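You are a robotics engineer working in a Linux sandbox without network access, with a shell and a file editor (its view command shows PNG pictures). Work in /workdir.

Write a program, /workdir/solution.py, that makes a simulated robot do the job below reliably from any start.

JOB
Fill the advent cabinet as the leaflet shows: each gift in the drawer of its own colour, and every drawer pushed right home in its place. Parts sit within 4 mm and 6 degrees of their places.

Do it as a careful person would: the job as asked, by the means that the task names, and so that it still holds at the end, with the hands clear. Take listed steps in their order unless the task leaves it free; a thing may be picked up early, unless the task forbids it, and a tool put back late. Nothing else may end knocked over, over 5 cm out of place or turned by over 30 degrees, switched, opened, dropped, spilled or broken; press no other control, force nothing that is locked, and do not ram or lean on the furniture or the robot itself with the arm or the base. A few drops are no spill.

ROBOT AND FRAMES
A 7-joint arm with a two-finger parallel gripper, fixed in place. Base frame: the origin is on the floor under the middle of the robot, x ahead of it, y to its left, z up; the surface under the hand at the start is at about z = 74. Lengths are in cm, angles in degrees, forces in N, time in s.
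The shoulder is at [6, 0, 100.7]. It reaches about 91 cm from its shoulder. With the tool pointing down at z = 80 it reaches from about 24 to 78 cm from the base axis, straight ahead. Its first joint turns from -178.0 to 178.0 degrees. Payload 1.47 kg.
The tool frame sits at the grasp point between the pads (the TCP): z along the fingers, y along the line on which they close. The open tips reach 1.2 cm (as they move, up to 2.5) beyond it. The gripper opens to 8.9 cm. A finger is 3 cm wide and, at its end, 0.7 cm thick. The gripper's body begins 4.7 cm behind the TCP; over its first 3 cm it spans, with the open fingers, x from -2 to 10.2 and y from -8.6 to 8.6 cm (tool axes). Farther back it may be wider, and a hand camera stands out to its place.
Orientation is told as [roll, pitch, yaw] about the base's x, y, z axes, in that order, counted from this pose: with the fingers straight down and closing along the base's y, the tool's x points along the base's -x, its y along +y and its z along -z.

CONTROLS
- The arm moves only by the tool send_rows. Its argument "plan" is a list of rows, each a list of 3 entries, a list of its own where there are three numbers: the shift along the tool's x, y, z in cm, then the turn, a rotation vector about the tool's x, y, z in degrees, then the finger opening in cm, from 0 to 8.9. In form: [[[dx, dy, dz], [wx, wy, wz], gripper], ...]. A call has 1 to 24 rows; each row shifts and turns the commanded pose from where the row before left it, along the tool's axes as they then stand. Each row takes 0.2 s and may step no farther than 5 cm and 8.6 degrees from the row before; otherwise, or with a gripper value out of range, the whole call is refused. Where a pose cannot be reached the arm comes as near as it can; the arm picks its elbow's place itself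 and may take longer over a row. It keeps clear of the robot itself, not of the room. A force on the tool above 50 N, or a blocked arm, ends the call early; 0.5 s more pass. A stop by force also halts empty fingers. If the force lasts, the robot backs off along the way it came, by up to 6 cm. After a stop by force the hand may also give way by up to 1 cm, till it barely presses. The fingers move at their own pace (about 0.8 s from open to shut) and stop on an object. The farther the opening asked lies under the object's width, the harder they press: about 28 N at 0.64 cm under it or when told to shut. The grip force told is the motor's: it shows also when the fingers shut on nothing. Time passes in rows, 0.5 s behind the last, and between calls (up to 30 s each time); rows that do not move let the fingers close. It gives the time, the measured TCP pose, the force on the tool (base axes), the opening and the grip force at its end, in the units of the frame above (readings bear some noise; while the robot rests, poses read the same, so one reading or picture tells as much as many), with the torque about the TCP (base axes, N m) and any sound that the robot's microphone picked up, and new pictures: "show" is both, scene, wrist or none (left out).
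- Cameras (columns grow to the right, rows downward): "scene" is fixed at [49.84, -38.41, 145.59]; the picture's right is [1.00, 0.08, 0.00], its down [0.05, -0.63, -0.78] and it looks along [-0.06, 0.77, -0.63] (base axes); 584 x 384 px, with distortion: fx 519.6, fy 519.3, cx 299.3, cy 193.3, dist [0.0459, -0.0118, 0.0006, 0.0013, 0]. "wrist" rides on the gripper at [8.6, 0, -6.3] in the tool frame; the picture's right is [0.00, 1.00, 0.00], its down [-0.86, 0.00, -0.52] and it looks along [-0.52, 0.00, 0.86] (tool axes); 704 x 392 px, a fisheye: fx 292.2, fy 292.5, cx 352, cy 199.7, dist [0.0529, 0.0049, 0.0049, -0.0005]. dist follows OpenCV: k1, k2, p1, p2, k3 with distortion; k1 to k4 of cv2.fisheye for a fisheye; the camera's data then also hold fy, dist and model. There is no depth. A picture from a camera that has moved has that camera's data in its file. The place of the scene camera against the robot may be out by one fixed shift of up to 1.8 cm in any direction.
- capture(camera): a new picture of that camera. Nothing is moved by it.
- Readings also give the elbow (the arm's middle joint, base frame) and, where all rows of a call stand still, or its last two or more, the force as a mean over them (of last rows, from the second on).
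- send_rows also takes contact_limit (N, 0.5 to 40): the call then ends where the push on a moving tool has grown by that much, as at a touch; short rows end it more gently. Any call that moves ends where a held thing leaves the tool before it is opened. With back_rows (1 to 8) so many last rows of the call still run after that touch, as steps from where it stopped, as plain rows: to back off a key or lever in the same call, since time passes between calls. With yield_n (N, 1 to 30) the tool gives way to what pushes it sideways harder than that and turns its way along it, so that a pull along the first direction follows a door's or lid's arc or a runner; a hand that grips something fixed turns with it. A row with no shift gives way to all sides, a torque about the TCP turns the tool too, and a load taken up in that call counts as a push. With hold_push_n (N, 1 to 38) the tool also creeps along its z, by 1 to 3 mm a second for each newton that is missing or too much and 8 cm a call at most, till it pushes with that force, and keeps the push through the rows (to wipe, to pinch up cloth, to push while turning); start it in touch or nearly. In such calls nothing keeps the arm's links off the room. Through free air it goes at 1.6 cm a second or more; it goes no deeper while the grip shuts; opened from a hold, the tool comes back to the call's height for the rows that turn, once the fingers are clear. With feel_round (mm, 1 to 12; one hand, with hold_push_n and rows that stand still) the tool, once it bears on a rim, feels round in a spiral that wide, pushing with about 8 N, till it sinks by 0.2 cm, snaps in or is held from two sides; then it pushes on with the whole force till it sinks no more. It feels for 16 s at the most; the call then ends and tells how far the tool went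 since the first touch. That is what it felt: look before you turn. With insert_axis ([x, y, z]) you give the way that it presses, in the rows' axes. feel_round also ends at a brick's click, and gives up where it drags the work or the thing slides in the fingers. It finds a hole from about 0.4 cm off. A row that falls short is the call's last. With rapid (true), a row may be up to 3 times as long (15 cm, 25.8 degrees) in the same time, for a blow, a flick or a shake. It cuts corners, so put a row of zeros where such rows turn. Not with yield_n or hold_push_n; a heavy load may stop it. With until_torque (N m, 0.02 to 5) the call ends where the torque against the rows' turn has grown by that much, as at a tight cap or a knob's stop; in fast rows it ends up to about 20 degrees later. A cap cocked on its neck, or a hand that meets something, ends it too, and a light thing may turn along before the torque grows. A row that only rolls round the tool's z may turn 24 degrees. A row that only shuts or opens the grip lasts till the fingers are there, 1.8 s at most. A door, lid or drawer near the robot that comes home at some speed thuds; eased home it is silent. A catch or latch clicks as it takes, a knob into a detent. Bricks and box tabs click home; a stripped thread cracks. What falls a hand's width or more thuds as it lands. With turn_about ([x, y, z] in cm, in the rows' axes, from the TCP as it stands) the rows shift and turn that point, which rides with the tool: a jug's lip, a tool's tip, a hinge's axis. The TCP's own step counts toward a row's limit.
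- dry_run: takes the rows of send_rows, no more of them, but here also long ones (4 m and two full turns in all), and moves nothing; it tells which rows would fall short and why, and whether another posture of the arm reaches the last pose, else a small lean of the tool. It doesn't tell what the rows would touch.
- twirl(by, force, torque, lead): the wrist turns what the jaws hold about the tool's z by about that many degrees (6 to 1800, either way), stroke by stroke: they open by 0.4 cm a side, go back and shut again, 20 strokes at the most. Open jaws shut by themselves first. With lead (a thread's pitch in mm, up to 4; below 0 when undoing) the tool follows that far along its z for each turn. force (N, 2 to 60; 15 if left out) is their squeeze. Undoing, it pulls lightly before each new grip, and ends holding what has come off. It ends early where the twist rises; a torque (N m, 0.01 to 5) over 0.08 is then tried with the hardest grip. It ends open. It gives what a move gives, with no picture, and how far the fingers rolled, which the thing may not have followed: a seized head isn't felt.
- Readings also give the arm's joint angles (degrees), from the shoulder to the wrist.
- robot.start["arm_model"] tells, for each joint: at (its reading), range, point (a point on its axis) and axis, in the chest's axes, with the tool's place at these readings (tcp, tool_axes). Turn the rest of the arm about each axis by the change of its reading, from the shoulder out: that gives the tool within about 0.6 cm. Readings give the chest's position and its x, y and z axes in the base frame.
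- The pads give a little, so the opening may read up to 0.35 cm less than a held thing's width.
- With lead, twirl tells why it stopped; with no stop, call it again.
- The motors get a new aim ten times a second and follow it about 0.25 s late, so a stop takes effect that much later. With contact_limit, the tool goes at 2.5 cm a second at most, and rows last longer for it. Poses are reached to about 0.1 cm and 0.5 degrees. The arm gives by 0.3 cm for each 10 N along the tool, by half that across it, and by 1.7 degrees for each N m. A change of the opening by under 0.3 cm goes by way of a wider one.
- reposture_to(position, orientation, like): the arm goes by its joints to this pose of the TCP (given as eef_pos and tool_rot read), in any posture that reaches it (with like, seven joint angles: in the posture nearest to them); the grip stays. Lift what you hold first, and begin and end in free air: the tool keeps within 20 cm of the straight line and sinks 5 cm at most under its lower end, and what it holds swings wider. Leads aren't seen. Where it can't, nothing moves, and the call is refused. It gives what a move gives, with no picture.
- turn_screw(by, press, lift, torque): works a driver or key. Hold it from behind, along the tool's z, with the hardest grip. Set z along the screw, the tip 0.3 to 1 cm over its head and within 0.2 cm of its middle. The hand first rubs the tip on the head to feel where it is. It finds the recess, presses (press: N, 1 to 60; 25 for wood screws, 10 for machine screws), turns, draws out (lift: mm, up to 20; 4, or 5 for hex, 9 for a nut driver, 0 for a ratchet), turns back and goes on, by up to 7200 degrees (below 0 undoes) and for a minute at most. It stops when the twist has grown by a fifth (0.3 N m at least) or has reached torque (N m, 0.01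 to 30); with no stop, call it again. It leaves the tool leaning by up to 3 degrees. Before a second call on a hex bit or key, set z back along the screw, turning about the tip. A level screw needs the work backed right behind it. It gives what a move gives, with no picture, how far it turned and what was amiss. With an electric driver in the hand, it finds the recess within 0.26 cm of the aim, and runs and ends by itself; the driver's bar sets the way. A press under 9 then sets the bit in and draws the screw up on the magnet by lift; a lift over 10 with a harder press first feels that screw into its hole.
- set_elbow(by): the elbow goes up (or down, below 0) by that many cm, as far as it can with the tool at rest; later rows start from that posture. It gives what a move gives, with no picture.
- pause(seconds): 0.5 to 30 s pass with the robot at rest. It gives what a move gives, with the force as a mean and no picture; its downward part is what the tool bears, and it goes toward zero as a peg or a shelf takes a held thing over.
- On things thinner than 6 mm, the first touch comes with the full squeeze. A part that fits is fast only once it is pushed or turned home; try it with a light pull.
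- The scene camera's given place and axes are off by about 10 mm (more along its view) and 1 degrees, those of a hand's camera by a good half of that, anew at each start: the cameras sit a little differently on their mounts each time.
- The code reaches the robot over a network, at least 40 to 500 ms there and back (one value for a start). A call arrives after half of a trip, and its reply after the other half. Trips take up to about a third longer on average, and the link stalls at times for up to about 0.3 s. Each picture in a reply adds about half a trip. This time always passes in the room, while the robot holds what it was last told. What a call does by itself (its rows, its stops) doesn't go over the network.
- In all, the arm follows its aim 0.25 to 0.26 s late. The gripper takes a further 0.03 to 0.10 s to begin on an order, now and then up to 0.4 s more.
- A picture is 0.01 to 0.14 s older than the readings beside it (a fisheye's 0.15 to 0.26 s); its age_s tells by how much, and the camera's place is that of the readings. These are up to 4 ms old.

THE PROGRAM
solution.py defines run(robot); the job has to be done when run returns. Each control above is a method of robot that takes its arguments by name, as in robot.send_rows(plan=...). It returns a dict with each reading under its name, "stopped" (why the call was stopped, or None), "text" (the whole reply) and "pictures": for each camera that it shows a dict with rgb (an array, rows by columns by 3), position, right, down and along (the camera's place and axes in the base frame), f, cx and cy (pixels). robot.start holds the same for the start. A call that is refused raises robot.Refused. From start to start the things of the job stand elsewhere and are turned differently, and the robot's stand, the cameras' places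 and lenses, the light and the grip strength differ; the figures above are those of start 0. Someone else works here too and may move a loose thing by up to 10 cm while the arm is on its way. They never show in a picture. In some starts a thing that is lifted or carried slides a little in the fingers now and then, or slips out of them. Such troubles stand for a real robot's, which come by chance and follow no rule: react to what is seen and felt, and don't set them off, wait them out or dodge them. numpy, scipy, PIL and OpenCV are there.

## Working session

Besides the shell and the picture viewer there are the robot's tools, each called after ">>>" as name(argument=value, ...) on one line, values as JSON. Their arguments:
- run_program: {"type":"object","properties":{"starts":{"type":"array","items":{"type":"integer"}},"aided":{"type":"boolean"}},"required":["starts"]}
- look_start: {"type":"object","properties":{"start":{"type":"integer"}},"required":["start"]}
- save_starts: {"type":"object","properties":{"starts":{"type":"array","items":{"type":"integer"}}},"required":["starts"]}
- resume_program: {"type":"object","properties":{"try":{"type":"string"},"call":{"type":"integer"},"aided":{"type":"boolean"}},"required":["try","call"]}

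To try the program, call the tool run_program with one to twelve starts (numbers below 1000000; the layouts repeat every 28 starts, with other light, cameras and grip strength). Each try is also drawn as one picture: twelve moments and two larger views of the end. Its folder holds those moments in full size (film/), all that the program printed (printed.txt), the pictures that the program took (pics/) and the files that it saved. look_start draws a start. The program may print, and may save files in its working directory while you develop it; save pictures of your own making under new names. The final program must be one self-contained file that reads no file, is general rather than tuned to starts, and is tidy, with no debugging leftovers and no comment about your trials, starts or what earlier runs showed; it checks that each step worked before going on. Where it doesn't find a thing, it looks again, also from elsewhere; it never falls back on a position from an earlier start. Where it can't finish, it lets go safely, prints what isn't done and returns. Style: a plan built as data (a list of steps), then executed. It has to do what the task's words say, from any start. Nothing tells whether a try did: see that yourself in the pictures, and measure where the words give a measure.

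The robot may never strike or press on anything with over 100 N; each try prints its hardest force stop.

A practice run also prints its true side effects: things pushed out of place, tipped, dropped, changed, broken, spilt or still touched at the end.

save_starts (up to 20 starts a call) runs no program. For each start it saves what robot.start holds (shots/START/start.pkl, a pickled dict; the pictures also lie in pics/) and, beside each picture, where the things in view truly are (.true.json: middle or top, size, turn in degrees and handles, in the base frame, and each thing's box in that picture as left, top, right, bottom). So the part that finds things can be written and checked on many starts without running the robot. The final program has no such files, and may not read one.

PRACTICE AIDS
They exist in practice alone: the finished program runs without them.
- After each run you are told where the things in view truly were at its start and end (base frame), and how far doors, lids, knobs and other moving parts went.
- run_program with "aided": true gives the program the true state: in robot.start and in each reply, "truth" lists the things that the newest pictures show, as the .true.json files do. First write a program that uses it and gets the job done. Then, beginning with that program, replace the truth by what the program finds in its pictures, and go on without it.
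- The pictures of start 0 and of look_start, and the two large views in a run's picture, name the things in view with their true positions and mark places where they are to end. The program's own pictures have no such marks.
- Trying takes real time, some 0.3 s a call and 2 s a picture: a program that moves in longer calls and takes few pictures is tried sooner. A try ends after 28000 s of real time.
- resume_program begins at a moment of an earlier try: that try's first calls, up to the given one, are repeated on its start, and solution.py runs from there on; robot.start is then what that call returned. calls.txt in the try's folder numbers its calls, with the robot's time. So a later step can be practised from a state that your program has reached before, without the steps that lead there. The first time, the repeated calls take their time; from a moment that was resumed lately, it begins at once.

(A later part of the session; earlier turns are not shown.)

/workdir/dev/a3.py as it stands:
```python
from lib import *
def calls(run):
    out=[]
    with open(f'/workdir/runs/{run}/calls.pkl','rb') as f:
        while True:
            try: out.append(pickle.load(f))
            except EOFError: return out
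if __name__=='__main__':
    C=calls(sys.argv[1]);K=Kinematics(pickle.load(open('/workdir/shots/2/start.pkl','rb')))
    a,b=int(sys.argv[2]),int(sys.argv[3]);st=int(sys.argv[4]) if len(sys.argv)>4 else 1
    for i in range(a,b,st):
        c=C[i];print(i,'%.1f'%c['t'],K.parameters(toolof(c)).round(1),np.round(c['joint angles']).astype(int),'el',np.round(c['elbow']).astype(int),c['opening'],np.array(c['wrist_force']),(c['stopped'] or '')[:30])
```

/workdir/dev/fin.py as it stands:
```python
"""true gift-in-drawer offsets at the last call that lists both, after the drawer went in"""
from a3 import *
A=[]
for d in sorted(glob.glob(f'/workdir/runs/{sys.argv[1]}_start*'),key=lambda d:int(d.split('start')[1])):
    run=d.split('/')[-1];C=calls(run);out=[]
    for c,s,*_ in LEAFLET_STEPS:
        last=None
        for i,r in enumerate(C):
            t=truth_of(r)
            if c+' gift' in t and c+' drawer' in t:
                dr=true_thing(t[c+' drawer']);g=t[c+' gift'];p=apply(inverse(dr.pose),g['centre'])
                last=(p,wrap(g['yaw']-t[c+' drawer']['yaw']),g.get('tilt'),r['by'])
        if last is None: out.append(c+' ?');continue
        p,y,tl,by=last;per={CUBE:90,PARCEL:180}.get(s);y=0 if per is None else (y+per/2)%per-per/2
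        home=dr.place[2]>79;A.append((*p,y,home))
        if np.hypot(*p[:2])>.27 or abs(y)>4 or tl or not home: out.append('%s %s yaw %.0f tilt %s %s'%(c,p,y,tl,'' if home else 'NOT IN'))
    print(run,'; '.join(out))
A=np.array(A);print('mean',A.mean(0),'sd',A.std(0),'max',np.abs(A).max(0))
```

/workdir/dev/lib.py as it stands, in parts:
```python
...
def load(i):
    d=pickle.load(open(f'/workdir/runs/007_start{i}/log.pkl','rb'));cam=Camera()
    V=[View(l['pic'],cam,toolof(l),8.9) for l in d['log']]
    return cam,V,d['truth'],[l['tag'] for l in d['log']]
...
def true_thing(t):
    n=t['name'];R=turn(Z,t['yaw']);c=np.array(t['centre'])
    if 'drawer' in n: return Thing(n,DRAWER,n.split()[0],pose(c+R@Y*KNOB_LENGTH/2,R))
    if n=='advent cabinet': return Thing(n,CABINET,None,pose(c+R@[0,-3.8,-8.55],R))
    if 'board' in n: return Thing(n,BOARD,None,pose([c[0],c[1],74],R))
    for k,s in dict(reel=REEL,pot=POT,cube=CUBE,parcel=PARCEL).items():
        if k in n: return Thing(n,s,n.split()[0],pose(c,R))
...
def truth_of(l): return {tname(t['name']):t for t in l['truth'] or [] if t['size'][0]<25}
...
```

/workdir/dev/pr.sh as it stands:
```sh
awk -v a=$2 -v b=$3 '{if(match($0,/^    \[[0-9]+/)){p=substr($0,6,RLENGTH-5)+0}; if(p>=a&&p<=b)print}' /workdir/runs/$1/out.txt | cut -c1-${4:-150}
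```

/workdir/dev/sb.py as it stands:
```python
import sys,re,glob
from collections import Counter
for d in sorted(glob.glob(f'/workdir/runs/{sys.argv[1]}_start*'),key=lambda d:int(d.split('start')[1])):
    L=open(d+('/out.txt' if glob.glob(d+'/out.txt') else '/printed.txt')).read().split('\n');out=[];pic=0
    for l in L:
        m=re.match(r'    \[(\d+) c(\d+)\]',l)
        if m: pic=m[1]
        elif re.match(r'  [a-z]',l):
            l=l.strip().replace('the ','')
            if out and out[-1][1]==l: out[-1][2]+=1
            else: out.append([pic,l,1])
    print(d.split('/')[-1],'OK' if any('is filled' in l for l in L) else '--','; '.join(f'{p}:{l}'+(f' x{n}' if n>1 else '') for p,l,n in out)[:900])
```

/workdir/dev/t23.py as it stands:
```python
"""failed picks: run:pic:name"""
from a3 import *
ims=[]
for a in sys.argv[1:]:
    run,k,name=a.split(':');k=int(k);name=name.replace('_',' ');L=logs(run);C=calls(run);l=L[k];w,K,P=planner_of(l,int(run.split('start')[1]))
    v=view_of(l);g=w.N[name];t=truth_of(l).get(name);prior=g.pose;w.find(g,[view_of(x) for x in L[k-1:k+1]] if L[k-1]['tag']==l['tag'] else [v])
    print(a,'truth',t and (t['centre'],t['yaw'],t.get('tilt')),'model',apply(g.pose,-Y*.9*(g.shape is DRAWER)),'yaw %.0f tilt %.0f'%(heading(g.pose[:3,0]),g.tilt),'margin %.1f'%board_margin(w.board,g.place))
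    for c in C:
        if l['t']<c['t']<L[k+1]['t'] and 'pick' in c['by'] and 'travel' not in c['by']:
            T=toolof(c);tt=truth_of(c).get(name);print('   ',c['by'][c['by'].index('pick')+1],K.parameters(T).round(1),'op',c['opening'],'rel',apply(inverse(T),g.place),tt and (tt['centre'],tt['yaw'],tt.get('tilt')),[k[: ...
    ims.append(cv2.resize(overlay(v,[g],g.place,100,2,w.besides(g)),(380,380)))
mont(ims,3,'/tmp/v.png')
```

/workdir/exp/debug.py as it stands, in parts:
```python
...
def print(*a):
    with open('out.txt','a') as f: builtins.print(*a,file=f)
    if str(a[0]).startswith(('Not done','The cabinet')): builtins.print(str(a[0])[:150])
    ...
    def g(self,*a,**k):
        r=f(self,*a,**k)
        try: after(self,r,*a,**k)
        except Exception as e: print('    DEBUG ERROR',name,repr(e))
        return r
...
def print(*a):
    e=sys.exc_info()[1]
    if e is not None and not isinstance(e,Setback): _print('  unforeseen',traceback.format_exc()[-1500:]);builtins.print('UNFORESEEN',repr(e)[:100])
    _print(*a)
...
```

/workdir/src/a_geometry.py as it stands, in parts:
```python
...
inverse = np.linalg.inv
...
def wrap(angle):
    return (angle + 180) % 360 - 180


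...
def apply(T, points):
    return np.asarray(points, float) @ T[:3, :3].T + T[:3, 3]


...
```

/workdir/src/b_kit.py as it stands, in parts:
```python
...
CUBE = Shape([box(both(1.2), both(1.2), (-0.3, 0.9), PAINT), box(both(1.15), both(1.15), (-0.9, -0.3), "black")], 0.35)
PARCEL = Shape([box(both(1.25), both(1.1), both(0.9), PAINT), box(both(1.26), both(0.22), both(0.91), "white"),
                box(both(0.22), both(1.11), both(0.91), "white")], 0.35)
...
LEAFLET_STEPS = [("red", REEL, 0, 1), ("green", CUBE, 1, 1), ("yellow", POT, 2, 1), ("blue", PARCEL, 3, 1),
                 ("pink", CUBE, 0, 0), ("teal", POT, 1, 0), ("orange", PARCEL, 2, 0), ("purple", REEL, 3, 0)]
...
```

>>> run_program(starts=[58,61,64,66,68,71,75,76,77,78,82,83], aided=true)

```text
start 58: the program ran to its end; ended at 1321 s after 601 calls; force stops 0; side effects: none; picture: runs/026_start58/film.png
truly, at the start (base frame, cm): advent cabinet middle [40.6, 50.5, 83.5], turned -45.0 degrees; red drawer middle [24.5, 59.1, 76.7], turned -45.0 degrees; red ribbon reel middle [21.1, 41.4, 75.8], turned 29.0 degrees; green drawer middle [38.7, 25.9, 76.7], turned 127.0 degrees; yellow drawer middle [61.1, 25.7, 76.5], turned 91.0 degrees; yellow glitter pot middle [30.3, 44.5, 75.9], turned 72.0 degrees; blue drawer middle [7.5, 55.9, 76.7], turned 80.0 degrees; blue tiny parcel middle [35.1, 32.5, 75.8], turned -160.0 degrees; pink drawer middle [44.1, 17.9, 76.7], turned 179.0 degrees; pink ink cube middle [15.0, 39.1, 75.3], turned 46.0 degrees; teal drawer middle [18.3, 65.3, 76.7], turned -45.0 degrees; teal glitter pot middle [15.5, 71.1, 75.0], turned 5.0 degrees; orange drawer middle [18.2, 49.1, 76.7], turned 56.0 degrees; orange tiny parcel middle [39.7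, 34.6, 75.8], turned 50.0 degrees; purple drawer middle [54.1, 35.7, 76.7], turned 134.0 degrees; purple ribbon reel middle [35.4, 41.9, 75.8], turned 34.0 degrees
truly, at the end (base frame, cm): advent cabinet middle [39.2, 49.3, 83.5], turned -45.0 degrees; red drawer middle [32.3, 53.7, 84.5], turned -45.0 degrees; green drawer middle [36.0, 50.0, 84.5], turned -45.0 degrees; yellow drawer middle [39.9, 46.2, 84.5], turned -45.0 degrees; blue drawer middle [43.7, 42.4, 84.5], turned -45.0 degrees; pink drawer middle [32.3, 53.8, 80.3], turned -45.0 degrees; teal drawer middle [36.1, 50.0, 80.3], turned -45.0 degrees; orange drawer middle [39.9, 46.1, 80.3], turned -45.0 degrees; purple drawer middle [43.7, 42.4, 80.3], turned -45.0 degrees; black project board middle [33.6, 43.5, 74.4], turned -45.0 degrees
The cabinet is filled.

start 61: the program ran to its end; ended at 1253 s after 511 calls; force stops 0; side effects: none; picture: runs/026_start61/film.png
truly, at the start (base frame, cm): advent cabinet middle [43.7, 57.9, 83.3], turned 39.0 degrees; red drawer middle [30.9, 60.9, 76.7], turned 121.0 degrees; red ribbon reel middle [23.2, 63.8, 75.8], turned -54.0 degrees; green drawer middle [47.5, 26.6, 76.7], turned 76.0 degrees; green ink cube middle [40.2, 42.6, 75.8], turned 141.0 degrees; yellow drawer middle [63.2, 30.0, 76.7], turned 4.0 degrees; yellow glitter pot middle [47.2, 41.4, 75.9], turned -60.0 degrees; blue drawer middle [8.3, 57.8, 76.4], turned 97.0 degrees; blue tiny parcel middle [57.5, 44.1, 75.8], turned -108.0 degrees; pink drawer middle [50.2, 15.0, 76.7], turned -47.0 degrees; pink ink cube middle [35.9, 34.9, 75.8], turned -123.0 degrees; teal drawer middle [24.4, 79.4, 75.8], turned 69.0 degrees; teal glitter pot middle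 [29.8, 30.2, 75.0], turned -73.0 degrees; orange drawer middle [19.8, 47.5, 76.7], turned 16.0 degrees; orange tiny parcel middle [72.9, 16.1, 74.9], turned -124.0 degrees; purple drawer middle [53.3, 34.3, 76.7], turned -50.0 degrees
truly, at the end (base frame, cm): advent cabinet middle [40.0, 55.4, 83.5], turned -45.0 degrees; red drawer middle [33.1, 59.8, 84.5], turned -45.0 degrees; green drawer middle [36.9, 56.0, 84.5], turned -45.0 degrees; yellow drawer middle [40.7, 52.3, 84.5], turned -45.0 degrees; blue drawer middle [44.5, 48.5, 84.5], turned -45.0 degrees; pink drawer middle [33.1, 59.8, 80.3], turned -45.0 degrees; teal drawer middle [36.9, 56.0, 80.3], turned -45.0 degrees; orange drawer middle [40.7, 52.2, 80.3], turned -45.0 degrees; purple drawer middle [44.4, 48.5, 80.3], turned -45.0 degrees; black project board middle [40.7, 43.5, 74.4], turned -45.0 degrees
The cabinet is filled.

start 64: the program ran to its end; ended at 1128 s after 507 calls; force stops 0; side effects: none; picture: runs/026_start64/film.png
truly, at the start (base frame, cm): advent cabinet middle [61.8, 44.1, 83.1], turned 76.0 degrees; red drawer middle [37.0, 38.9, 76.7], turned 55.0 degrees; red ribbon reel middle [45.1, 7.8, 74.9], turned 41.0 degrees; green drawer middle [52.3, 11.0, 76.7], turned 136.0 degrees; green ink cube middle [56.4, 19.1, 75.8], turned 36.0 degrees; yellow drawer middle [70.6, 11.2, 76.7], turned 109.0 degrees; yellow glitter pot middle [16.3, 37.2, 75.0], turned -149.0 degrees; blue drawer middle [13.2, 46.4, 75.8], turned 112.0 degrees; blue tiny parcel middle [43.0, 21.0, 75.8], turned -46.0 degrees; pink drawer middle [54.4, 0.6, 76.5], turned 17.0 degrees; pink ink cube middle [43.6, 30.1, 75.8], turned -115.0 degrees; teal drawer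 middle [36.5, 58.3, 76.7], turned 23.0 degrees; teal glitter pot middle [53.2, 24.7, 75.9], turned 150.0 degrees; orange drawer middle [24.7, 41.5, 76.7], turned -31.0 degrees; orange tiny parcel middle [39.0, 16.0, 75.4], turned 91.0 degrees; purple drawer middle [65.8, 21.0, 76.7], turned -65.0 degrees
truly, at the end (base frame, cm): advent cabinet middle [56.4, 36.2, 83.5], turned -45.0 degrees; red drawer middle [49.5, 40.6, 84.5], turned -45.0 degrees; green drawer middle [53.3, 36.9, 84.5], turned -45.0 degrees; yellow drawer middle [57.1, 33.1, 84.5], turned -45.0 degrees; blue drawer middle [60.9, 29.2, 84.5], turned -45.0 degrees; pink drawer middle [49.5, 40.6, 80.3], turned -45.0 degrees; teal drawer middle [53.4, 36.8, 80.3], turned -45.0 degrees; orange drawer middle [57.1, 33.0, 80.3], turned -45.0 degrees; purple drawer middle [60.8, 29.3, 80.3], turned -45.0 degrees; black project board middle [49.0, 28.9, 74.4], turned -45.0 degrees
The cabinet is filled.

start 66: the program ran to its end; ended at 1163 s after 519 calls; force stops 0; side effects: none; picture: runs/026_start66/film.png
truly, at the start (base frame, cm): advent cabinet middle [54.8, 36.4, 83.5], turned -45.0 degrees; red drawer middle [38.6, 45.0, 76.7], turned -45.0 degrees; red ribbon reel middle [12.4, 46.0, 74.9], turned 48.0 degrees; green drawer middle [48.4, 6.1, 76.6], turned 101.0 degrees; green ink cube middle [55.0, -2.9, 75.2], turned 126.0 degrees; yellow drawer middle [72.0, 17.0, 76.7], turned 128.0 degrees; yellow glitter pot middle [26.8, 27.5, 75.4], turned -140.0 degrees; blue drawer middle [21.0, 49.0, 76.3], turned -137.0 degrees; blue tiny parcel middle [37.9, 29.3, 75.8], turned 110.0 degrees; pink drawer middle [60.3, 4.9, 76.7], turned -45.0 degrees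; pink ink cube middle [56.6, 10.7, 75.8], turned 150.0 degrees; teal drawer middle [24.1, 61.4, 75.8], turned -74.0 degrees; teal glitter pot middle [48.1, 53.0, 75.0], turned -114.0 degrees; orange drawer middle [29.5, 39.4, 76.7], turned 114.0 degrees; orange tiny parcel middle [41.6, 32.9, 75.8], turned 136.0 degrees; purple drawer middle [59.0, 17.2, 76.7], turned -113.0 degrees
truly, at the end (base frame, cm): advent cabinet middle [54.8, 36.4, 83.5], turned -45.0 degrees; red drawer middle [47.8, 40.9, 84.5], turned -45.0 degrees; green drawer middle [51.6, 37.0, 84.5], turned -45.0 degrees; yellow drawer middle [55.4, 33.3, 84.5], turned -45.0 degrees; blue drawer middle [59.3, 29.4, 84.5], turned -45.0 degrees; pink drawer middle [47.8, 40.8, 80.3], turned -45.0 degrees; teal drawer middle [51.7, 37.0, 80.3], turned -45.0 degrees; orange drawer middle [55.5, 33.2, 80.3], turned -45.0 degrees; purple drawer middle [59.2, 29.5, 80.3], turned -45.0 degrees; black project board middle [47.7, 29.3, 74.4], turned -45.0 degrees
The cabinet is filled.

start 68: the program ran to its end; ended at 1515 s after 585 calls; force stops 0; side effects: none; picture: runs/026_start68/film.png
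truly, at the start (base frame, cm): advent cabinet middle [61.8, 22.2, 83.5], turned -45.0 degrees; red drawer middle [44.1, 30.3, 76.7], turned 173.0 degrees; red ribbon reel middle [40.0, 15.6, 75.8], turned -68.0 degrees; green drawer middle [57.5, -7.7, 76.7], turned -9.0 degrees; green ink cube middle [81.8, -3.8, 75.3], turned 67.0 degrees; yellow drawer middle [72.0, 3.0, 76.7], turned 149.0 degrees; yellow glitter pot middle [44.4, 54.8, 75.0], turned -59.0 degrees; blue drawer middle [29.6, 21.6, 76.7], turned -73.0 degrees; blue tiny parcel middle [49.6, 8.0, 75.8], turned -1.0 degrees; pink drawer middle [66.5, -12.7, 76.7], turned 50.0 degrees; pink ink cube middle [56.4, 2.6, 75.8], turned -42.0 degrees; teal drawer middle [39.5, 37.0, 76.7], turned -45.0 degrees; teal glitter pot middle [39.9, 49.9, 75.0], turned 44.0 degrees; orange drawer middle [49.4, 18.9, 76.7], turned 93.0 degrees; orange tiny parcel middle [33.0, 12.9, 75.2], turned -144.0 degrees; purple drawer middle [63.0, 7.3, 76.7], turned -123.0 degrees
truly, at the end (base frame, cm): advent cabinet middle [60.6, 20.9, 83.5], turned -45.0 degrees; red drawer middle [53.6, 25.3, 84.5], turned -45.0 degrees; green drawer middle [57.5, 21.5, 84.5], turned -45.0 degrees; yellow drawer middle [61.1, 17.6, 84.5], turned -45.0 degrees; blue drawer middle [64.9, 14.0, 84.5], turned -45.0 degrees; pink drawer middle [53.7, 25.3, 80.3], turned -45.0 degrees; teal drawer middle [57.5, 21.5, 80.3], turned -45.0 degrees; orange drawer middle [61.2, 17.8, 80.3], turned -45.0 degrees; purple drawer middle [65.0, 13.9, 80.3], turned -45.0 degrees; black project board middle [54.8, 15.2, 74.4], turned -45.0 degrees
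The cabinet is filled.

start 71: the program ran to its end; ended at 1151 s after 494 calls; force stops 0; side effects: none; picture: runs/026_start71/film.png
truly, at the start (base frame, cm): advent cabinet middle [40.6, 57.6, 83.5], turned -45.0 degrees; red drawer middle [21.4, 63.1, 76.7], turned 43.0 degrees; red ribbon reel middle [60.1, 43.3, 75.8], turned 6.0 degrees; green drawer middle [40.0, 32.2, 76.7], turned -45.0 degrees; green ink cube middle [27.2, 31.6, 74.9], turned -126.0 degrees; yellow drawer middle [56.0, 29.4, 76.7], turned 11.0 degrees; yellow glitter pot middle [40.9, 45.5, 75.9], turned -133.0 degrees; blue drawer middle [11.1, 58.4, 76.7], turned 114.0 degrees; blue tiny parcel middle [35.4, 35.4, 75.8], turned -167.0 degrees; pink drawer middle [43.3, 21.0, 76.7], turned 146.0 degrees; pink ink cube middle [35.4, 51.7, 75.8], turned 70.0 degrees; teal drawer middle [14.4, 77.1, 76.4], turned -122.0 degrees; teal glitter pot middle [9.4, 49.0, 75.0], turned -41.0 degrees; orange drawer middle [24.3, 53.4, 76.7], turned -61.0 degrees; orange tiny parcel middle [30.1, 48.7, 75.8], turned -31.0 degrees; purple drawer middle [48.2, 36.5, 76.7], turned 38.0 degrees
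truly, at the end (base frame, cm): advent cabinet middle [49.6, 49.5, 83.5], turned -46.0 degrees; red drawer middle [42.8, 54.0, 84.5], turned -45.0 degrees; green drawer middle [46.5, 50.2, 84.5], turned -46.0 degrees; yellow drawer middle [50.3, 46.4, 84.5], turned -46.0 degrees; blue drawer middle [54.0, 42.6, 84.5], turned -46.0 degrees; pink drawer middle [42.8, 54.1, 80.3], turned -46.0 degrees; teal drawer middle [46.5, 50.2, 80.3], turned -46.0 degrees; orange drawer middle [50.3, 46.4, 80.3], turned -46.0 degrees; purple drawer middle [54.0, 42.6, 80.3], turned -46.0 degrees; black project board middle [33.6, 50.6, 74.4], turned -45.0 degrees; advent cabinet leaflet middle [77.9, 48.2, 87.3], turned -51.0 degrees
The cabinet is filled.

start 75: the program ran to its end; ended at 1187 s after 505 calls; force stops 0; side effects: none; picture: runs/026_start75/film.png
truly, at the start (base frame, cm): advent cabinet middle [33.6, 50.5, 83.5], turned -45.0 degrees; red drawer middle [7.2, 59.9, 76.7], turned 48.0 degrees; red ribbon reel middle [30.8, 39.7, 75.8], turned 16.0 degrees; green drawer middle [35.4, 28.2, 76.7], turned -134.0 degrees; green ink cube middle [17.2, 30.3, 75.4], turned 44.0 degrees; yellow drawer middle [48.3, 28.2, 76.7], turned -45.0 degrees; yellow glitter pot middle [24.8, 20.1, 75.0], turned 37.0 degrees; blue drawer middle [-4.2, 59.7, 76.3], turned 125.0 degrees; blue tiny parcel middle [23.2, 67.2, 75.8], turned 14.0 degrees; pink drawer middle [35.2, 12.9, 76.7], turned -48.0 degrees; pink ink cube middle [21.6, 23.3, 74.9], turned 51.0 degrees; teal drawer middle [9.1, 69.8, 76.8], turned 39.0 degrees; teal glitter pot middle [15.2, 36.0, 75.9], turned -140.0 degrees; orange drawer middle [3.5, 43.6, 76.5], turned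 -86.0 degrees; orange tiny parcel middle [24.1, 33.0, 75.8], turned 9.0 degrees; purple drawer middle [40.7, 34.5, 76.7], turned 146.0 degrees
truly, at the end (base frame, cm): advent cabinet middle [33.6, 50.5, 83.5], turned -45.0 degrees; red drawer middle [26.6, 54.9, 84.5], turned -45.0 degrees; green drawer middle [30.4, 51.1, 84.5], turned -45.0 degrees; yellow drawer middle [34.2, 47.3, 84.5], turned -45.0 degrees; blue drawer middle [38.0, 43.6, 84.5], turned -45.0 degrees; pink drawer middle [26.6, 55.0, 80.3], turned -45.0 degrees; teal drawer middle [30.5, 51.2, 80.3], turned -45.0 degrees; orange drawer middle [34.3, 47.4, 80.3], turned -45.0 degrees; purple drawer middle [38.0, 43.6, 80.3], turned -45.0 degrees; black project board middle [26.5, 43.5, 74.4], turned -45.0 degrees
The cabinet is filled.

start 76: the program ran to its end; ended at 1523 s after 593 calls; force stops 0; side effects: none; picture: runs/026_start76/film.png
truly, at the start (base frame, cm): advent cabinet middle [51.0, 51.7, 83.1], turned 74.0 degrees; red drawer middle [27.9, 51.6, 76.7], turned -167.0 degrees; red ribbon reel middle [31.5, 38.2, 75.8], turned 55.0 degrees; green drawer middle [43.6, 21.6, 76.7], turned -45.0 degrees; green ink cube middle [61.5, 13.7, 74.9], turned -52.0 degrees; yellow drawer middle [58.9, 24.7, 76.7], turned -45.0 degrees; yellow glitter pot middle [39.5, 28.8, 75.9], turned 135.0 degrees; blue drawer middle [12.4, 56.3, 76.7], turned -13.0 degrees; blue tiny parcel middle [43.7, 32.4, 75.8], turned -52.0 degrees; pink drawer middle [51.2, 18.1, 76.7], turned 56.0 degrees; pink ink cube middle [57.1, 35.8, 75.8], turned 85.0 degrees; teal drawer middle [19.8, 72.9, 75.8], turned 140.0 degrees; teal glitter pot middle [34.9, 21.2,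 75.9], turned 58.0 degrees; orange drawer middle [21.4, 43.1, 76.7], turned 52.0 degrees; orange tiny parcel middle [37.3, 58.2, 75.8], turned -48.0 degrees; purple drawer middle [52.8, 30.8, 76.7], turned -45.0 degrees
truly, at the end (base frame, cm): advent cabinet middle [44.7, 47.3, 83.5], turned -46.0 degrees; red drawer middle [37.8, 51.8, 84.5], turned -46.0 degrees; green drawer middle [41.5, 48.0, 84.5], turned -46.0 degrees; yellow drawer middle [45.2, 44.2, 84.5], turned -46.0 degrees; blue drawer middle [49.0, 40.3, 84.5], turned -46.0 degrees; pink drawer middle [37.9, 51.9, 80.3], turned -46.0 degrees; teal drawer middle [41.5, 48.0, 80.3], turned -46.0 degrees; orange drawer middle [45.3, 44.1, 80.3], turned -46.0 degrees; purple drawer middle [49.0, 40.3, 80.3], turned -46.0 degrees; black project board middle [37.1, 40.0, 74.4], turned -45.0 degrees
The cabinet is filled.

start 77: the program ran to its end; ended at 1168 s after 512 calls; force stops 0; side effects: none; picture: runs/026_start77/film.png
truly, at the start (base frame, cm): advent cabinet middle [33.0, 54.4, 83.5], turned 0.0 degrees; red drawer middle [10.5, 50.0, 76.7], turned 81.0 degrees; red ribbon reel middle [40.0, 44.5, 75.8], turned -1.0 degrees; green drawer middle [50.6, 32.5, 76.7], turned -17.0 degrees; green ink cube middle [25.6, 38.8, 75.8], turned 39.0 degrees; yellow drawer middle [59.4, 42.9, 76.7], turned 25.0 degrees; yellow glitter pot middle [3.1, 52.1, 75.9], turned -10.0 degrees; blue drawer middle [4.7, 30.0, 76.7], turned -41.0 degrees; blue tiny parcel middle [32.9, 43.3, 75.8], turned 54.0 degrees; pink drawer middle [60.0, 29.4, 76.7], turned 44.0 degrees; pink ink cube middle [23.6, 46.5, 75.8], turned 69.0 degrees; teal drawer middle [-1.0, 42.4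, 76.0], turned 76.0 degrees; orange drawer middle [22.8, 30.7, 76.7], turned 170.0 degrees; orange tiny parcel middle [68.2, 35.1, 74.9], turned 150.0 degrees; purple drawer middle [50.5, 49.1, 76.7], turned 0.0 degrees; purple ribbon reel middle [49.1, 58.8, 75.8], turned 69.0 degrees
truly, at the end (base frame, cm): advent cabinet middle [36.1, 54.8, 83.5], turned 0.0 degrees; red drawer middle [28.1, 53.0, 84.5], turned 0.0 degrees; green drawer middle [33.3, 53.0, 84.5], turned 0.0 degrees; yellow drawer middle [38.8, 53.0, 84.5], turned 0.0 degrees; blue drawer middle [44.1, 53.1, 84.5], turned 0.0 degrees; pink drawer middle [28.0, 53.1, 80.3], turned 0.0 degrees; teal drawer middle [33.4, 53.1, 80.3], turned 0.0 degrees; orange drawer middle [38.8, 53.1, 80.3], turned 0.0 degrees; purple drawer middle [44.1, 53.1, 80.3], turned 0.0 degrees; black project board middle [33.0, 44.5, 74.4], turned 0.0 degrees
The cabinet is filled.

start 78: the program ran to its end; ended at 1352 s after 558 calls; force stops 0; side effects: none; picture: runs/026_start78/film.png
truly, at the start (base frame, cm): advent cabinet middle [47.9, 48.8, 83.1], turned 76.0 degrees; red drawer middle [23.1, 51.8, 76.7], turned 130.0 degrees; red ribbon reel middle [30.8, 39.2, 75.8], turned -26.0 degrees; green drawer middle [40.0, 18.1, 76.7], turned -45.0 degrees; green ink cube middle [14.6, 45.3, 75.8], turned 179.0 degrees; yellow drawer middle [54.6, 16.7, 76.7], turned -88.0 degrees; yellow glitter pot middle [41.1, 27.8, 75.9], turned 178.0 degrees; blue drawer middle [9.1, 49.0, 76.7], turned -45.0 degrees; blue tiny parcel middle [5.2, 54.3, 74.9], turned 16.0 degrees; pink drawer middle [42.3, 7.6, 76.7], turned 111.0 degrees; pink ink cube middle [57.4, 7.8, 74.9],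 turned 91.0 degrees; teal drawer middle [13.1, 61.9, 76.4], turned -171.0 degrees; teal glitter pot middle [8.3, 36.1, 75.2], turned -45.0 degrees; orange drawer middle [21.8, 38.1, 76.7], turned -105.0 degrees; orange tiny parcel middle [31.7, 14.8, 74.9], turned 135.0 degrees; purple drawer middle [52.0, 31.8, 76.7], turned 46.0 degrees
truly, at the end (base frame, cm): advent cabinet middle [41.1, 43.8, 83.5], turned -45.0 degrees; red drawer middle [34.2, 48.2, 84.5], turned -45.0 degrees; green drawer middle [37.9, 44.5, 84.5], turned -45.0 degrees; yellow drawer middle [41.8, 40.6, 84.5], turned -45.0 degrees; blue drawer middle [45.5, 36.9, 84.5], turned -45.0 degrees; pink drawer middle [34.2, 48.2, 80.3], turned -45.0 degrees; teal drawer middle [38.0, 44.4, 80.3], turned -45.0 degrees; orange drawer middle [41.7, 40.6, 80.3], turned -45.0 degrees; purple drawer middle [45.6, 36.8, 80.3], turned -45.0 degrees; black project board middle [33.6, 36.4, 74.4], turned -45.0 degrees
The cabinet is filled.

start 82: the program ran to its end; ended at 1129 s after 471 calls; force stops 0; side effects: none; picture: runs/026_start82/film.png
truly, at the start (base frame, cm): advent cabinet middle [30.0, 54.1, 83.5], turned -45.0 degrees; red drawer middle [17.2, 53.5, 76.7], turned -43.0 degrees; red ribbon reel middle [51.6, 18.8, 74.9], turned 159.0 degrees; green drawer middle [29.9, 31.7, 76.7], turned -144.0 degrees; green ink cube middle [29.3, 15.9, 75.2], turned 51.0 degrees; yellow drawer middle [44.8, 31.7, 76.7], turned -45.0 degrees; blue drawer middle [-0.9, 63.2, 76.7], turned 166.0 degrees; blue tiny parcel middle [18.5, 44.9, 75.8], turned -178.0 degrees; pink drawer middle [35.6, 22.6, 76.7], turned -45.0 degrees; pink ink cube middle [21.9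, 24.1, 74.9], turned -166.0 degrees; teal drawer middle [7.7, 68.8, 76.7], turned -45.0 degrees; teal glitter pot middle [18.1, 28.0, 75.0], turned -60.0 degrees; orange drawer middle [4.7, 53.5, 76.7], turned -45.0 degrees; orange tiny parcel middle [39.3, 61.1, 74.9], turned 138.0 degrees; purple drawer middle [38.6, 37.9, 76.7], turned -45.0 degrees; purple ribbon reel middle [10.7, 35.0, 74.9], turned -132.0 degrees
truly, at the end (base frame, cm): advent cabinet middle [30.3, 54.2, 83.5], turned -46.0 degrees; red drawer middle [23.5, 58.7, 84.5], turned -46.0 degrees; green drawer middle [27.2, 55.0, 84.5], turned -46.0 degrees; yellow drawer middle [30.9, 51.0, 84.5], turned -46.0 degrees; blue drawer middle [34.7, 47.1, 84.5], turned -46.0 degrees; pink drawer middle [23.5, 58.8, 80.3], turned -46.0 degrees; teal drawer middle [27.2, 54.9, 80.3], turned -46.0 degrees; orange drawer middle [30.9, 51.0, 80.3], turned -46.0 degrees; purple drawer middle [34.6, 47.2, 80.3], turned -46.0 degrees; black project board middle [23.0, 47.0, 74.4], turned -45.0 degrees
The cabinet is filled.

start 83: the program ran to its end; ended at 1085 s after 474 calls; force stops 0; side effects: none; picture: runs/026_start83/film.png
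truly, at the start (base frame, cm): advent cabinet middle [44.2, 54.1, 83.5], turned -45.0 degrees; red drawer middle [27.5, 61.4, 76.7], turned 103.0 degrees; red ribbon reel middle [20.2, 56.6, 75.8], turned -68.0 degrees; green drawer middle [33.0, 28.8, 76.5], turned -113.0 degrees; green ink cube middle [27.6, 50.5, 75.8], turned -44.0 degrees; yellow drawer middle [61.1, 26.9, 76.7], turned 4.0 degrees; yellow glitter pot middle [35.6, 42.1, 75.9], turned -152.0 degrees; blue drawer middle [14.9, 61.6, 76.7], turned -45.0 degrees; blue tiny parcel middle [20.4, 39.7, 74.9], turned -25.0 degrees; pink drawer middle [49.7, 22.6, 76.7], turned -45.0 degrees; pink ink cube middle [43.6, 26.9, 75.8], turned 49.0 degrees; teal drawer middle [19.9, 70.9, 76.7], turned 2.0 degrees; teal glitter pot middle [33.8, 68.3, 75.9], turned -78.0 degrees; orange drawer middle [8.4, 52.1, 76.4], turned -143.0 degrees; orange tiny parcel middle [57.4, 17.5, 74.9], turned -7.0 degrees; purple drawer middle [52.8, 37.9, 76.7], turned -45.0 degrees
truly, at the end (base frame, cm): advent cabinet middle [44.5, 54.3, 83.5], turned -43.0 degrees; red drawer middle [37.5, 58.5, 84.5], turned -43.0 degrees; green drawer middle [41.3, 54.9, 84.5], turned -43.0 degrees; yellow drawer middle [45.2, 51.2, 84.5], turned -43.0 degrees; blue drawer middle [49.1, 47.6, 84.5], turned -43.0 degrees; pink drawer middle [37.4, 58.6, 80.3], turned -43.0 degrees; teal drawer middle [41.4, 54.9, 80.3], turned -43.0 degrees; orange drawer middle [45.2, 51.2, 80.3], turned -43.0 degrees; purple drawer middle [49.1, 47.5, 80.3], turned -43.0 degrees; black project board middle [37.1, 47.0, 74.4], turned -45.0 degrees
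The cabinet is filled.
```

```bash
cd /workdir/dev; python sb.py 026; OMP_NUM_THREADS=1 timeout 500 python -u fin.py 026 | cut -c1-300; grep -h -E "sound|heard" ../runs/026_start*/out.txt | cut -c1-200 | head -20
```

```text
026_start58 OK 22:pink drawer is no longer where it was; 75:orange gift can't be gripped as it lies
026_start61 OK 61:teal gift has slid in its drawer
026_start64 OK 
026_start66 OK 17:green gift slipped out of fingers; 29:yellow gift slipped out of fingers; 29:yellow gift can't be gripped as it lies; 67:orange gift slipped out of fingers; 76:purple drawer touched down too early
026_start68 OK 7:fingers met something on their way to orange drawer; 31:yellow drawer slipped out of fingers; 56:orange drawer touched down too early; 57:orange drawer slipped out of fingers; 78:orange drawer has slid in fingers
026_start71 OK 
026_start75 OK 6:red gift can't be gripped as it lies; 70:orange gift slipped out of fingers
026_start76 OK 10:red gift slipped out of fingers; 12:red gift can't be gripped as it lies; 33:fingers didn't close squarely on yellow gift; 63:teal drawer slipped out of fingers
026_start77 OK 21:green gift doesn't stand in its drawer
026_start78 OK 37:yellow gift has slid in its drawer; 56:pink gift can't be gripped as it lies
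026_start82 OK 
026_start83 OK 
026_start58 green [ 0.07  0.3  -0.5 ] yaw -1 tilt 0 
026_start61 purple ?
026_start64 purple ?
026_start66 green [ 0.14  0.23 -0.5 ] yaw -2 tilt 0 
026_start68 purple ?
026_start71 purple ?
026_start75 purple ?
026_start76 green [-0.02  0.23 -0.5 ] yaw -5 tilt 0 ; purple ?
026_start77 
026_start78 purple ?
026_start82 
026_start83 purple ?
mean [-0.03  0.03 -0.47 -0.15  1.  ] sd [0.09 0.11 0.04 0.95 0.  ] max [0.23 0.3  0.5  5.   1.  ]
    [29 c177] t417 row 20: the held thing left the tool [('heard', 'thud')] F [-0.1 -0.4 -2. ] q [ 44.   7. -18. 116.   3.  57.  48.] travel
```

```bash
cd /workdir/dev; cat > w2.py <<'E'
from a3 import *
from collections import defaultdict
R=defaultdict(list)
for d in sorted(glob.glob('/workdir/runs/026_start*')+glob.glob('/workdir/runs/022_start*')):
    run=d.split('/')[-1];C=calls(run)
    for c,s,*_ in LEAFLET_STEPS:
        rows=[]
        for i,r in enumerate(C):
            t=truth_of(r)
            if c+' gift' in t and c+' drawer' in t:
                dr=true_thing(t[c+' drawer']);g=t[c+' gift'];p=apply(inverse(dr.pose),g['centre'])
                if np.abs(p).max()<1.5:
                    per={CUBE:90,PARCEL:180}.get(s);y=wrap(g['yaw']-t[c+' drawer']['yaw']);y=0 if per is None else (y+per/2)%per-per/2
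                    tag=[b for b in r['by'] if b in('pack','centre','slide_in','push_home','check')]
                    key=(tuple(g['centre']),tuple(t[c+' drawer']['centre']))
                    if not rows or rows[-1][0]!=key: rows.append((key,p,y,tag[0] if tag else '?',r['by'][-5:-2],i))
        if rows:
            R[c].append((run,rows))
pickle.dump(dict(R),open('/tmp/w2.pkl','wb'))
for c,r in R.items():
    A=np.array([(*rows[-1][1][:2],rows[-1][2]) for _,rows in r]);print(c,len(A),'mean',A.mean(0),'sd',A.std(0),Counter(rows[-1][3] for _,rows in r))
for run,rows in R['green']:
    if run in('026_start58','026_start66','026_start76'):
        for x in rows: print(run,x[1],x[2],x[3],x[4],x[5])
E
OMP_NUM_THREADS=1 timeout 550 python -u w2.py | cut -c1-200; grep -h "seat green" ../runs/026_start{58,66,76}/out.txt
```

```text
red 24 mean [-0.02  0.01  0.  ] sd [0.09 0.11 0.  ] Counter({'push_home': 14, 'slide_in': 10})
green 24 mean [-0.02  0.08 -0.58] sd [0.12 0.11 1.29] Counter({'push_home': 14, 'slide_in': 10})
yellow 24 mean [-0.06  0.06  0.  ] sd [0.1 0.1 0. ] Counter({'push_home': 17, 'slide_in': 7})
blue 24 mean [ 0.01  0.02 -0.12] sd [0.07 0.11 0.88] Counter({'push_home': 21, 'slide_in': 3})
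pink 24 mean [0.   0.01 0.08] sd [0.09 0.09 0.76] Counter({'push_home': 22, 'slide_in': 2})
teal 24 mean [-0.01 -0.05  0.  ] sd [0.07 0.08 0.  ] Counter({'push_home': 21, 'slide_in': 3})
orange 23 mean [-0.01  0.04 -0.22] sd [0.08 0.09 1.28] Counter({'push_home': 21, 'slide_in': 1, '?': 1})
purple 6 mean [-0.04 -0.05  0.  ] sd [0.1  0.09 0.  ] Counter({'push_home': 5, 'slide_in': 1})
026_start58 [0.12 0.08 1.  ] 0.0 pack ['pack', 'feel_down', 'move'] 100
026_start58 [ 0.12  0.08 -0.5 ] 6.0 pack ['pack', 'let_go', 'set_grip'] 101
026_start58 [ 0.47  0.29 -0.5 ] 0.0 centre ['run', 'centre', 'move'] 109
026_start58 [ 0.38  0.26 -0.5 ] -1.0 ? ['carry', 'pick', 'move'] 124
026_start58 [ 0.37  0.26 -0.5 ] -1.0 ? ['set_down', 'travel', 'move'] 125
026_start58 [ 0.44  0.27 -0.5 ] -1.0 ? ['set_down', 'travel', 'move'] 126
026_start58 [ 0.44  0.27 -0.5 ] -1.0 ? ['set_down', 'feel_down', 'move'] 127
026_start58 [ 0.02  0.42 -0.5 ] -2.0 centre ['run', 'centre', 'move'] 135
026_start58 [ 0.03  0.32 -0.5 ] -2.0 centre ['run', 'centre', 'move'] 136
026_start58 [ 0.03  0.32 -0.5 ] -2.0 slide_in ['slide_in', 'pick', 'move'] 144
026_start58 [ 0.06  0.34 -0.5 ] -1.0 slide_in ['slide_in', 'travel', 'move'] 146
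026_start58 [-0.02  0.23 -0.5 ] -1.0 slide_in ['slide_in', 'travel', 'move'] 147
026_start58 [-0.02  0.37 -0.5 ] -1.0 slide_in ['try_cell', 'look', 'picture'] 148
026_start58 [-0.    0.37 -0.5 ] -1.0 slide_in ['slide_in', 'try_cell', 'move'] 149
026_start58 [-0.07  0.3  -0.5 ] -1.0 slide_in ['slide_in', 'try_cell', 'settle'] 150
026_start58 [-0.02  0.37 -0.5 ] -1.0 slide_in ['slide_in', 'try_cell', 'move'] 151
026_start58 [ 0.    0.23 -0.5 ] -1.0 slide_in ['slide_in', 'try_cell', 'move'] 152
026_start58 [ 0.07  0.3  -0.5 ] -1.0 slide_in ['slide_in', 'let_go', 'set_grip'] 153
026_start58 [ 0.    0.23 -0.5 ] -1.0 push_home ['run', 'push_home', 'move'] 157
026_start58 [ 0.07  0.3  -0.5 ] -1.0 push_home ['run', 'push_home', 'move'] 158
026_start66 [0.12 0.23 0.9 ] 0.0 pack ['pack', 'feel_down', 'move'] 116
026_start66 [ 0.12  0.23 -0.5 ] -2.0 pack ['pack', 'let_go', 'set_grip'] 117
026_start66 [ 0.25  0.2  -0.5 ] -2.0 slide_in ['slide_in', 'pick', 'set_grip'] 126
026_start66 [ 0.12  0.23 -0.5 ] -2.0 slide_in ['slide_in', 'pick', 'move'] 127
026_start66 [ 0.14  0.09 -0.5 ] -2.0 slide_in ['slide_in', 'travel', 'move'] 129
026_start66 [ 0.14  0.23 -0.5 ] -2.0 slide_in ['try_cell', 'look', 'picture'] 130
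026_start66 [ 0.14  0.23 -0.5 ] -2.0 slide_in ['slide_in', 'try_cell', 'move'] 131
026_start66 [ 0.21  0.16 -0.5 ] -2.0 slide_in ['slide_in', 'try_cell', 'settle'] 132
026_start66 [ 0.21  0.16 -0.5 ] -2.0 slide_in ['slide_in', 'try_cell', 'move'] 133
026_start66 [ 0.14  0.09 -0.5 ] -2.0 slide_in ['slide_in', 'try_cell', 'move'] 134
026_start66 [ 0.07  0.16 -0.5 ] -2.0 slide_in ['slide_in', 'let_go', 'set_grip'] 135
026_start66 [ 0.14  0.23 -0.5 ] -1.0 push_home ['run', 'push_home', 'move'] 139
026_start66 [ 0.14  0.23 -0.5 ] -2.0 push_home ['run', 'push_home', 'move'] 140
026_start66 [ 0.21  0.16 -0.5 ] -2.0 slide_in ['slide_in', 'try_cell', 'move'] 295
026_start66 [ 0.14  0.23 -0.5 ] -2.0 slide_in ['slide_in', 'try_cell', 'move'] 296
026_start76 [0.01 0.1  0.9 ] 0.0 pack ['pack', 'feel_down', 'move'] 170
026_start76 [ 0.2   0.08 -0.5 ] -17.0 pack ['pack', 'let_go', 'set_grip'] 171
026_start76 [ 0.22  0.28 -0.5 ] -17.0 centre ['centre', 'feel_down', 'move'] 178
026_start76 [-0.05  0.32 -0.5 ] -5.0 centre ['run', 'centre', 'move'] 179
026_start76 [-0.06  0.22 -0.5 ] -5.0 slide_in ['slide_in', 'pick', 'set_grip'] 188
026_start76 [-0.06  0.22 -0.5 ] -5.0 slide_in ['slide_in', 'pick', 'move'] 189
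026_start76 [-0.07  0.22 -0.5 ] -5.0 slide_in ['slide_in', 'travel', 'move'] 191
026_start76 [-0.09  0.16 -0.5 ] -5.0 slide_in ['slide_in', 'travel', 'move'] 192
026_start76 [-0.02  0.23 -0.5 ] -5.0 slide_in ['slide_in', 'try_cell', 'move'] 194
026_start76 [-0.04  0.23 -0.5 ] -5.0 slide_in ['slide_in', 'try_cell', 'settle'] 195
026_start76 [-0.09  0.16 -0.5 ] -5.0 slide_in ['slide_in', 'try_cell', 'move'] 196
026_start76 [-0.02  0.23 -0.5 ] -5.0 slide_in ['slide_in', 'try_cell', 'move'] 197
026_start76 [-0.11  0.3  -0.5 ] -4.0 slide_in ['slide_in', 'let_go', 'set_grip'] 198
026_start76 [-0.02  0.23 -0.5 ] -5.0 push_home ['run', 'push_home', 'move'] 202
026_start76 [-0.09  0.16 -0.5 ] -5.0 push_home ['run', 'push_home', 'move'] 203
026_start76 [-0.02  0.09 -0.6 ] -5.0 slide_in ['slide_in', 'try_cell', 'move'] 314
026_start76 [-0.02  0.23 -0.5 ] -5.0 slide_in ['slide_in', 'let_go', 'set_grip'] 315
    [21 c105] seat green gift [0.07 0.06] 6 sc 0.80
    [25 c131] seat green gift [0.4  0.24] 0 sc 0.78
    [26 c139] seat green gift [-0.   0.3] -2 sc 0.81
    [27 c140] seat green gift [-0.   0.3] -1 sc 0.81
    [29 c148] seat green gift [-0.    0.33] -2 sc 0.76
    [21 c121] seat green gift [0.13 0.2 ] -1 sc 0.90
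    [22 c123] seat green gift [0.13 0.23] -1 sc 0.95
    [24 c130] seat green gift [0.16 0.2 ] -2 sc 0.83
    [28 c175] seat green gift [0.2 0.1] -17 sc 0.95
    [29 c183] seat green gift [-0.1   0.27] -3 sc 0.95
    [30 c185] seat green gift [-0.1   0.27] -4 sc 0.93
    [32 c193] seat green gift [-0.07  0.27] -5 sc 0.88
```

```bash
cd /workdir/dev; cat > w3.py <<'E'
from a3 import *
R=pickle.load(open('/tmp/w2.pkl','rb'))
for c,r in R.items():
    out=[];fin=[];pre=[]
    for run,rows in r:
        k=[i for i,x in enumerate(rows) if x[3]=='push_home']
        if not k: continue
        k0=k[0];before=[x for x in rows[:k0] if 'try_cell' in x[4]][-6:]
        after=rows[k0:]
        # home = second push move onwards
        b=np.mean([(*x[1][:2],x[2]) for x in before],0);a=np.mean([(*x[1][:2],x[2]) for x in after[1:] or after],0)
        out.append(a-b);fin.append(a);pre.append(b)
    out=np.array(out);fin=np.array(fin);pre=np.array(pre)
    print(c,len(out),'lag mean',out.mean(0),'min',out.min(0),'max',out.max(0),'| pre y',pre[:,1].mean().round(2),'| final dist max',np.sort(np.hypot(*fin[:,:2].T))[-3:],'y',fin[:,1].mean().round(2))
    print('    ',np.sort(out[:,1]))
E
python w3.py | cut -c1-220
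```

```text
red 24 lag mean [-0.01 -0.08  0.  ] min [-0.09 -0.28  0.  ] max [0.06 0.05 0.  ] | pre y 0.07 | final dist max [0.21 0.21 0.22] y -0.01
     [-0.28 -0.27 -0.2  -0.16 -0.14 -0.13 -0.13 -0.11 -0.09 -0.09 -0.08 -0.08 -0.07 -0.07 -0.06 -0.05 -0.04 -0.03 -0.02 -0.01 -0.01  0.01  0.03  0.05]
green 24 lag mean [-0.   -0.06 -0.07] min [-0.05 -0.13 -1.  ] max [0.09 0.03 0.8 ] | pre y 0.13 | final dist max [0.24 0.27 0.31] y 0.07
     [-0.13 -0.13 -0.12 -0.12 -0.11 -0.11 -0.11 -0.1  -0.09 -0.09 -0.08 -0.07 -0.07 -0.06 -0.05 -0.05 -0.03 -0.03 -0.03 -0.01 -0.01 -0.01  0.02  0.03]
yellow 24 lag mean [-0.   -0.06  0.  ] min [-0.08 -0.16  0.  ] max [0.06 0.1  0.  ] | pre y 0.12 | final dist max [0.23 0.24 0.24] y 0.06
     [-0.16 -0.12 -0.12 -0.12 -0.09 -0.09 -0.09 -0.09 -0.08 -0.06 -0.06 -0.06 -0.06 -0.04 -0.04 -0.04 -0.04 -0.04 -0.02 -0.02 -0.02 -0.02 -0.02  0.1 ]
blue 24 lag mean [-0.01 -0.07  0.04] min [-0.06 -0.16 -0.8 ] max [0.06 0.01 1.75] | pre y 0.1 | final dist max [0.18 0.2  0.23] y 0.03
     [-0.16 -0.14 -0.12 -0.11 -0.1  -0.1  -0.1  -0.1  -0.09 -0.09 -0.09 -0.08 -0.08 -0.08 -0.07 -0.06 -0.06 -0.06 -0.04 -0.03 -0.   -0.    0.01  0.01]
pink 24 lag mean [ 0.   -0.08 -0.04] min [-0.1  -0.19 -1.  ] max [0.1  0.01 0.75] | pre y 0.09 | final dist max [0.21 0.21 0.21] y 0.01
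     [-0.19 -0.12 -0.11 -0.1  -0.1  -0.1  -0.1  -0.1  -0.1  -0.09 -0.09 -0.08 -0.08 -0.07 -0.07 -0.07 -0.06 -0.05 -0.05 -0.04 -0.04 -0.03 -0.02  0.01]
teal 24 lag mean [ 0.01 -0.08  0.  ] min [-0.09 -0.18  0.  ] max [0.1  0.06 0.  ] | pre y 0.03 | final dist max [0.21 0.22 0.24] y -0.05
     [-0.18 -0.16 -0.14 -0.13 -0.13 -0.12 -0.12 -0.1  -0.1  -0.09 -0.08 -0.08 -0.07 -0.07 -0.05 -0.05 -0.05 -0.05 -0.05 -0.03 -0.03 -0.    0.02  0.06]
orange 23 lag mean [-0.01 -0.06  0.03] min [-0.09 -0.18 -1.  ] max [0.08 0.04 0.75] | pre y 0.1 | final dist max [0.18 0.18 0.19] y 0.04
     [-0.18 -0.13 -0.12 -0.12 -0.09 -0.09 -0.08 -0.07 -0.07 -0.07 -0.07 -0.07 -0.05 -0.05 -0.05 -0.05 -0.04 -0.04 -0.03 -0.02 -0.    0.02  0.04]
purple 5 lag mean [-0.04 -0.11  0.  ] min [-0.09 -0.13  0.  ] max [ 0.08 -0.07  0.  ] | pre y 0.07 | final dist max [0.14 0.19 0.21] y -0.03
     [-0.13 -0.13 -0.12 -0.09 -0.07]
```

```bash
cd /workdir; bash dev/pr.sh 026_start77 17 45 | grep -v "NOT FOUND" | head -32; echo; bash dev/pr.sh 026_start68 6 9 | head; echo;  bash dev/pr.sh 026_start76 30 35 | head -14; cd dev; python t23.py 026_start68:7:orange_drawer 026_start76:33:yellow_gift | cut -c1-200
```

```text
    [17 c88] cab [0.04 0.03] -0.02 sup 0.83
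    [17 c88] load red drawer 0.00 0.0 [2.37 0.06 3.06]
    [17 c88] seat red gift [-0.02  0.18] 0 sc 0.89
    [17 c92] cell True [-0.4 -1.1 -1.9] q [ 68.  10.  -2. 133.  53.  16. -73.]
push the red drawer home
    [17 c98] t258 row 9: touch  F [ 0.2 -0.8  0.7] q  push_home
    [18 c100] cab [-0.03 -0.02] -0.07 sup 0.84
    [18 c100] home red drawer True -0.06 0.82
put the green gift into its drawer
    [19 c108] picked green gift op 2.39 of 2.40 [ 43.  63.  80.   0.  -0. -24.]
    [20 c110] load green gift 0.12 0.0 [-0.    0.    2.72]
centre the green gift
    [21 c117] seat green gift [-0.46  0.7 ] 38 sc 0.35
  the green gift doesn't stand in its drawer
put the green gift into its drawer
    [23 c123] seat green gift [0.03 0.2 ] 1 sc 0.92
centre the green gift
    [24 c124] seat green gift [0.03 0.2 ] 1 sc 0.92
slide the green drawer into its cell
    [25 c125] seat green gift [0.03 0.2 ] 1 sc 0.92
    [25 c130] picked green drawer op 4.77 of 4.80 [ 53.  34.  80.  19. -23.  39.]
    [26 c131] load green drawer 0.04 0.0 [2.42 0.04 2.97]
    [27 c133] cab [-0.  0.] 0.06 sup 0.83
    [27 c133] load green drawer 0.01 0.0 [2.42 0.04 2.97]
    [27 c133] seat green gift [0.06 0.2 ] 1 sc 0.77
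    [27 c137] cell True [ 0.3 -0.3 -1.5] q [ 44.  14.  16. 128.  42.  17. -70.]
push the green drawer home
    [27 c143] t355 row 11: touch  F [ 0.6 -0.6 -0.7] q  push_home
    [28 c145] cab [ 0.03 -0.  ] -0.07 sup 0.86
    [28 c145] home green drawer True -0.07 0.84
put the yellow gift into its drawer
    [30 c155] picked yellow gift op 2.44 of 2.50 [52. 93. 80. -0. -0. 26.]

    [6 c15] cam [ 8.35 -0.33 -5.8 ] [-24.65 -25.1   87.61] missing [] odd [('green gift', 18), ('orange gift', 90)]
stand the cabinet on the board
    [7 c20] t83 row 14: touch  F [-0.7  0.3  1.1] q  feel_down
  the fingers met something on their way to the orange drawer
stand the cabinet on the board
    [9 c32] picked purple drawer op 5.59 of 5.60 [ 58.   6.  81.  23. -19.  52.]
    [9 c34] t137 row 12: touch  F [-0.2  0.3 -0.7] q  feel_down
    [9 c36] set down [41.11 21.29 76.7 ]

    [30 c185] seat green gift [-0.1   0.27] -4 sc 0.93
    [30 c189] picked green drawer op 4.79 of 4.80 [ 41.  53.  80.  21. -22.  44.]
    [31 c190] load green drawer 0.05 0.0 [2.31 0.04 2.85]
    [32 c193] cab [0.   0.03] 0.04 sup 0.86
    [32 c193] load green drawer 0.00 0.0 [2.31 0.04 2.85]
    [32 c193] seat green gift [-0.07  0.27] -5 sc 0.88
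    [32 c197] cell True [ 0.42  0.15 -2.5 ] q [106.  19. -46. 133.  35.   6. -13.]
push the green drawer home
    [32 c203] t570 row 10: touch  F [ 0.2 -0.4  0.4] q  push_home
    [33 c205] cab [-0.01 -0.02] 0.02 sup 0.86
    [33 c205] home green drawer True -0.06 0.90
put the yellow gift into its drawer
    [33 c207] reposture
  the fingers didn't close squarely on the yellow gift
026_start68:7:orange_drawer truth ([49.4, 18.9, 76.7], 93.0, 0) model [49.33 18.81 76.7 ] yaw 93 tilt 0 margin 13.0
    feel_down [ 46.2  24.1  80.2  -5.7 -14.3 -21.2] op 6.42 rel [-0.74  0.11  3.43] ([48.3, 13.8, 76.7], 101.0, 1) [] [  1 142 -22  15  41]
    move [ 45.3  24.5  85.8  -5.5 -13.8 -22. ] op 6.42 rel [-1.16  0.1   9.1 ] ([48.3, 13.8, 76.7], 101.0, 0) [] [  3 142 -13  25  35]
026_start76:33:yellow_gift truth ([39.5, 28.8, 75.9], 135.0, 0) model [39.45 28.82 75.9 ] yaw -18 tilt 0 margin 8.8
```

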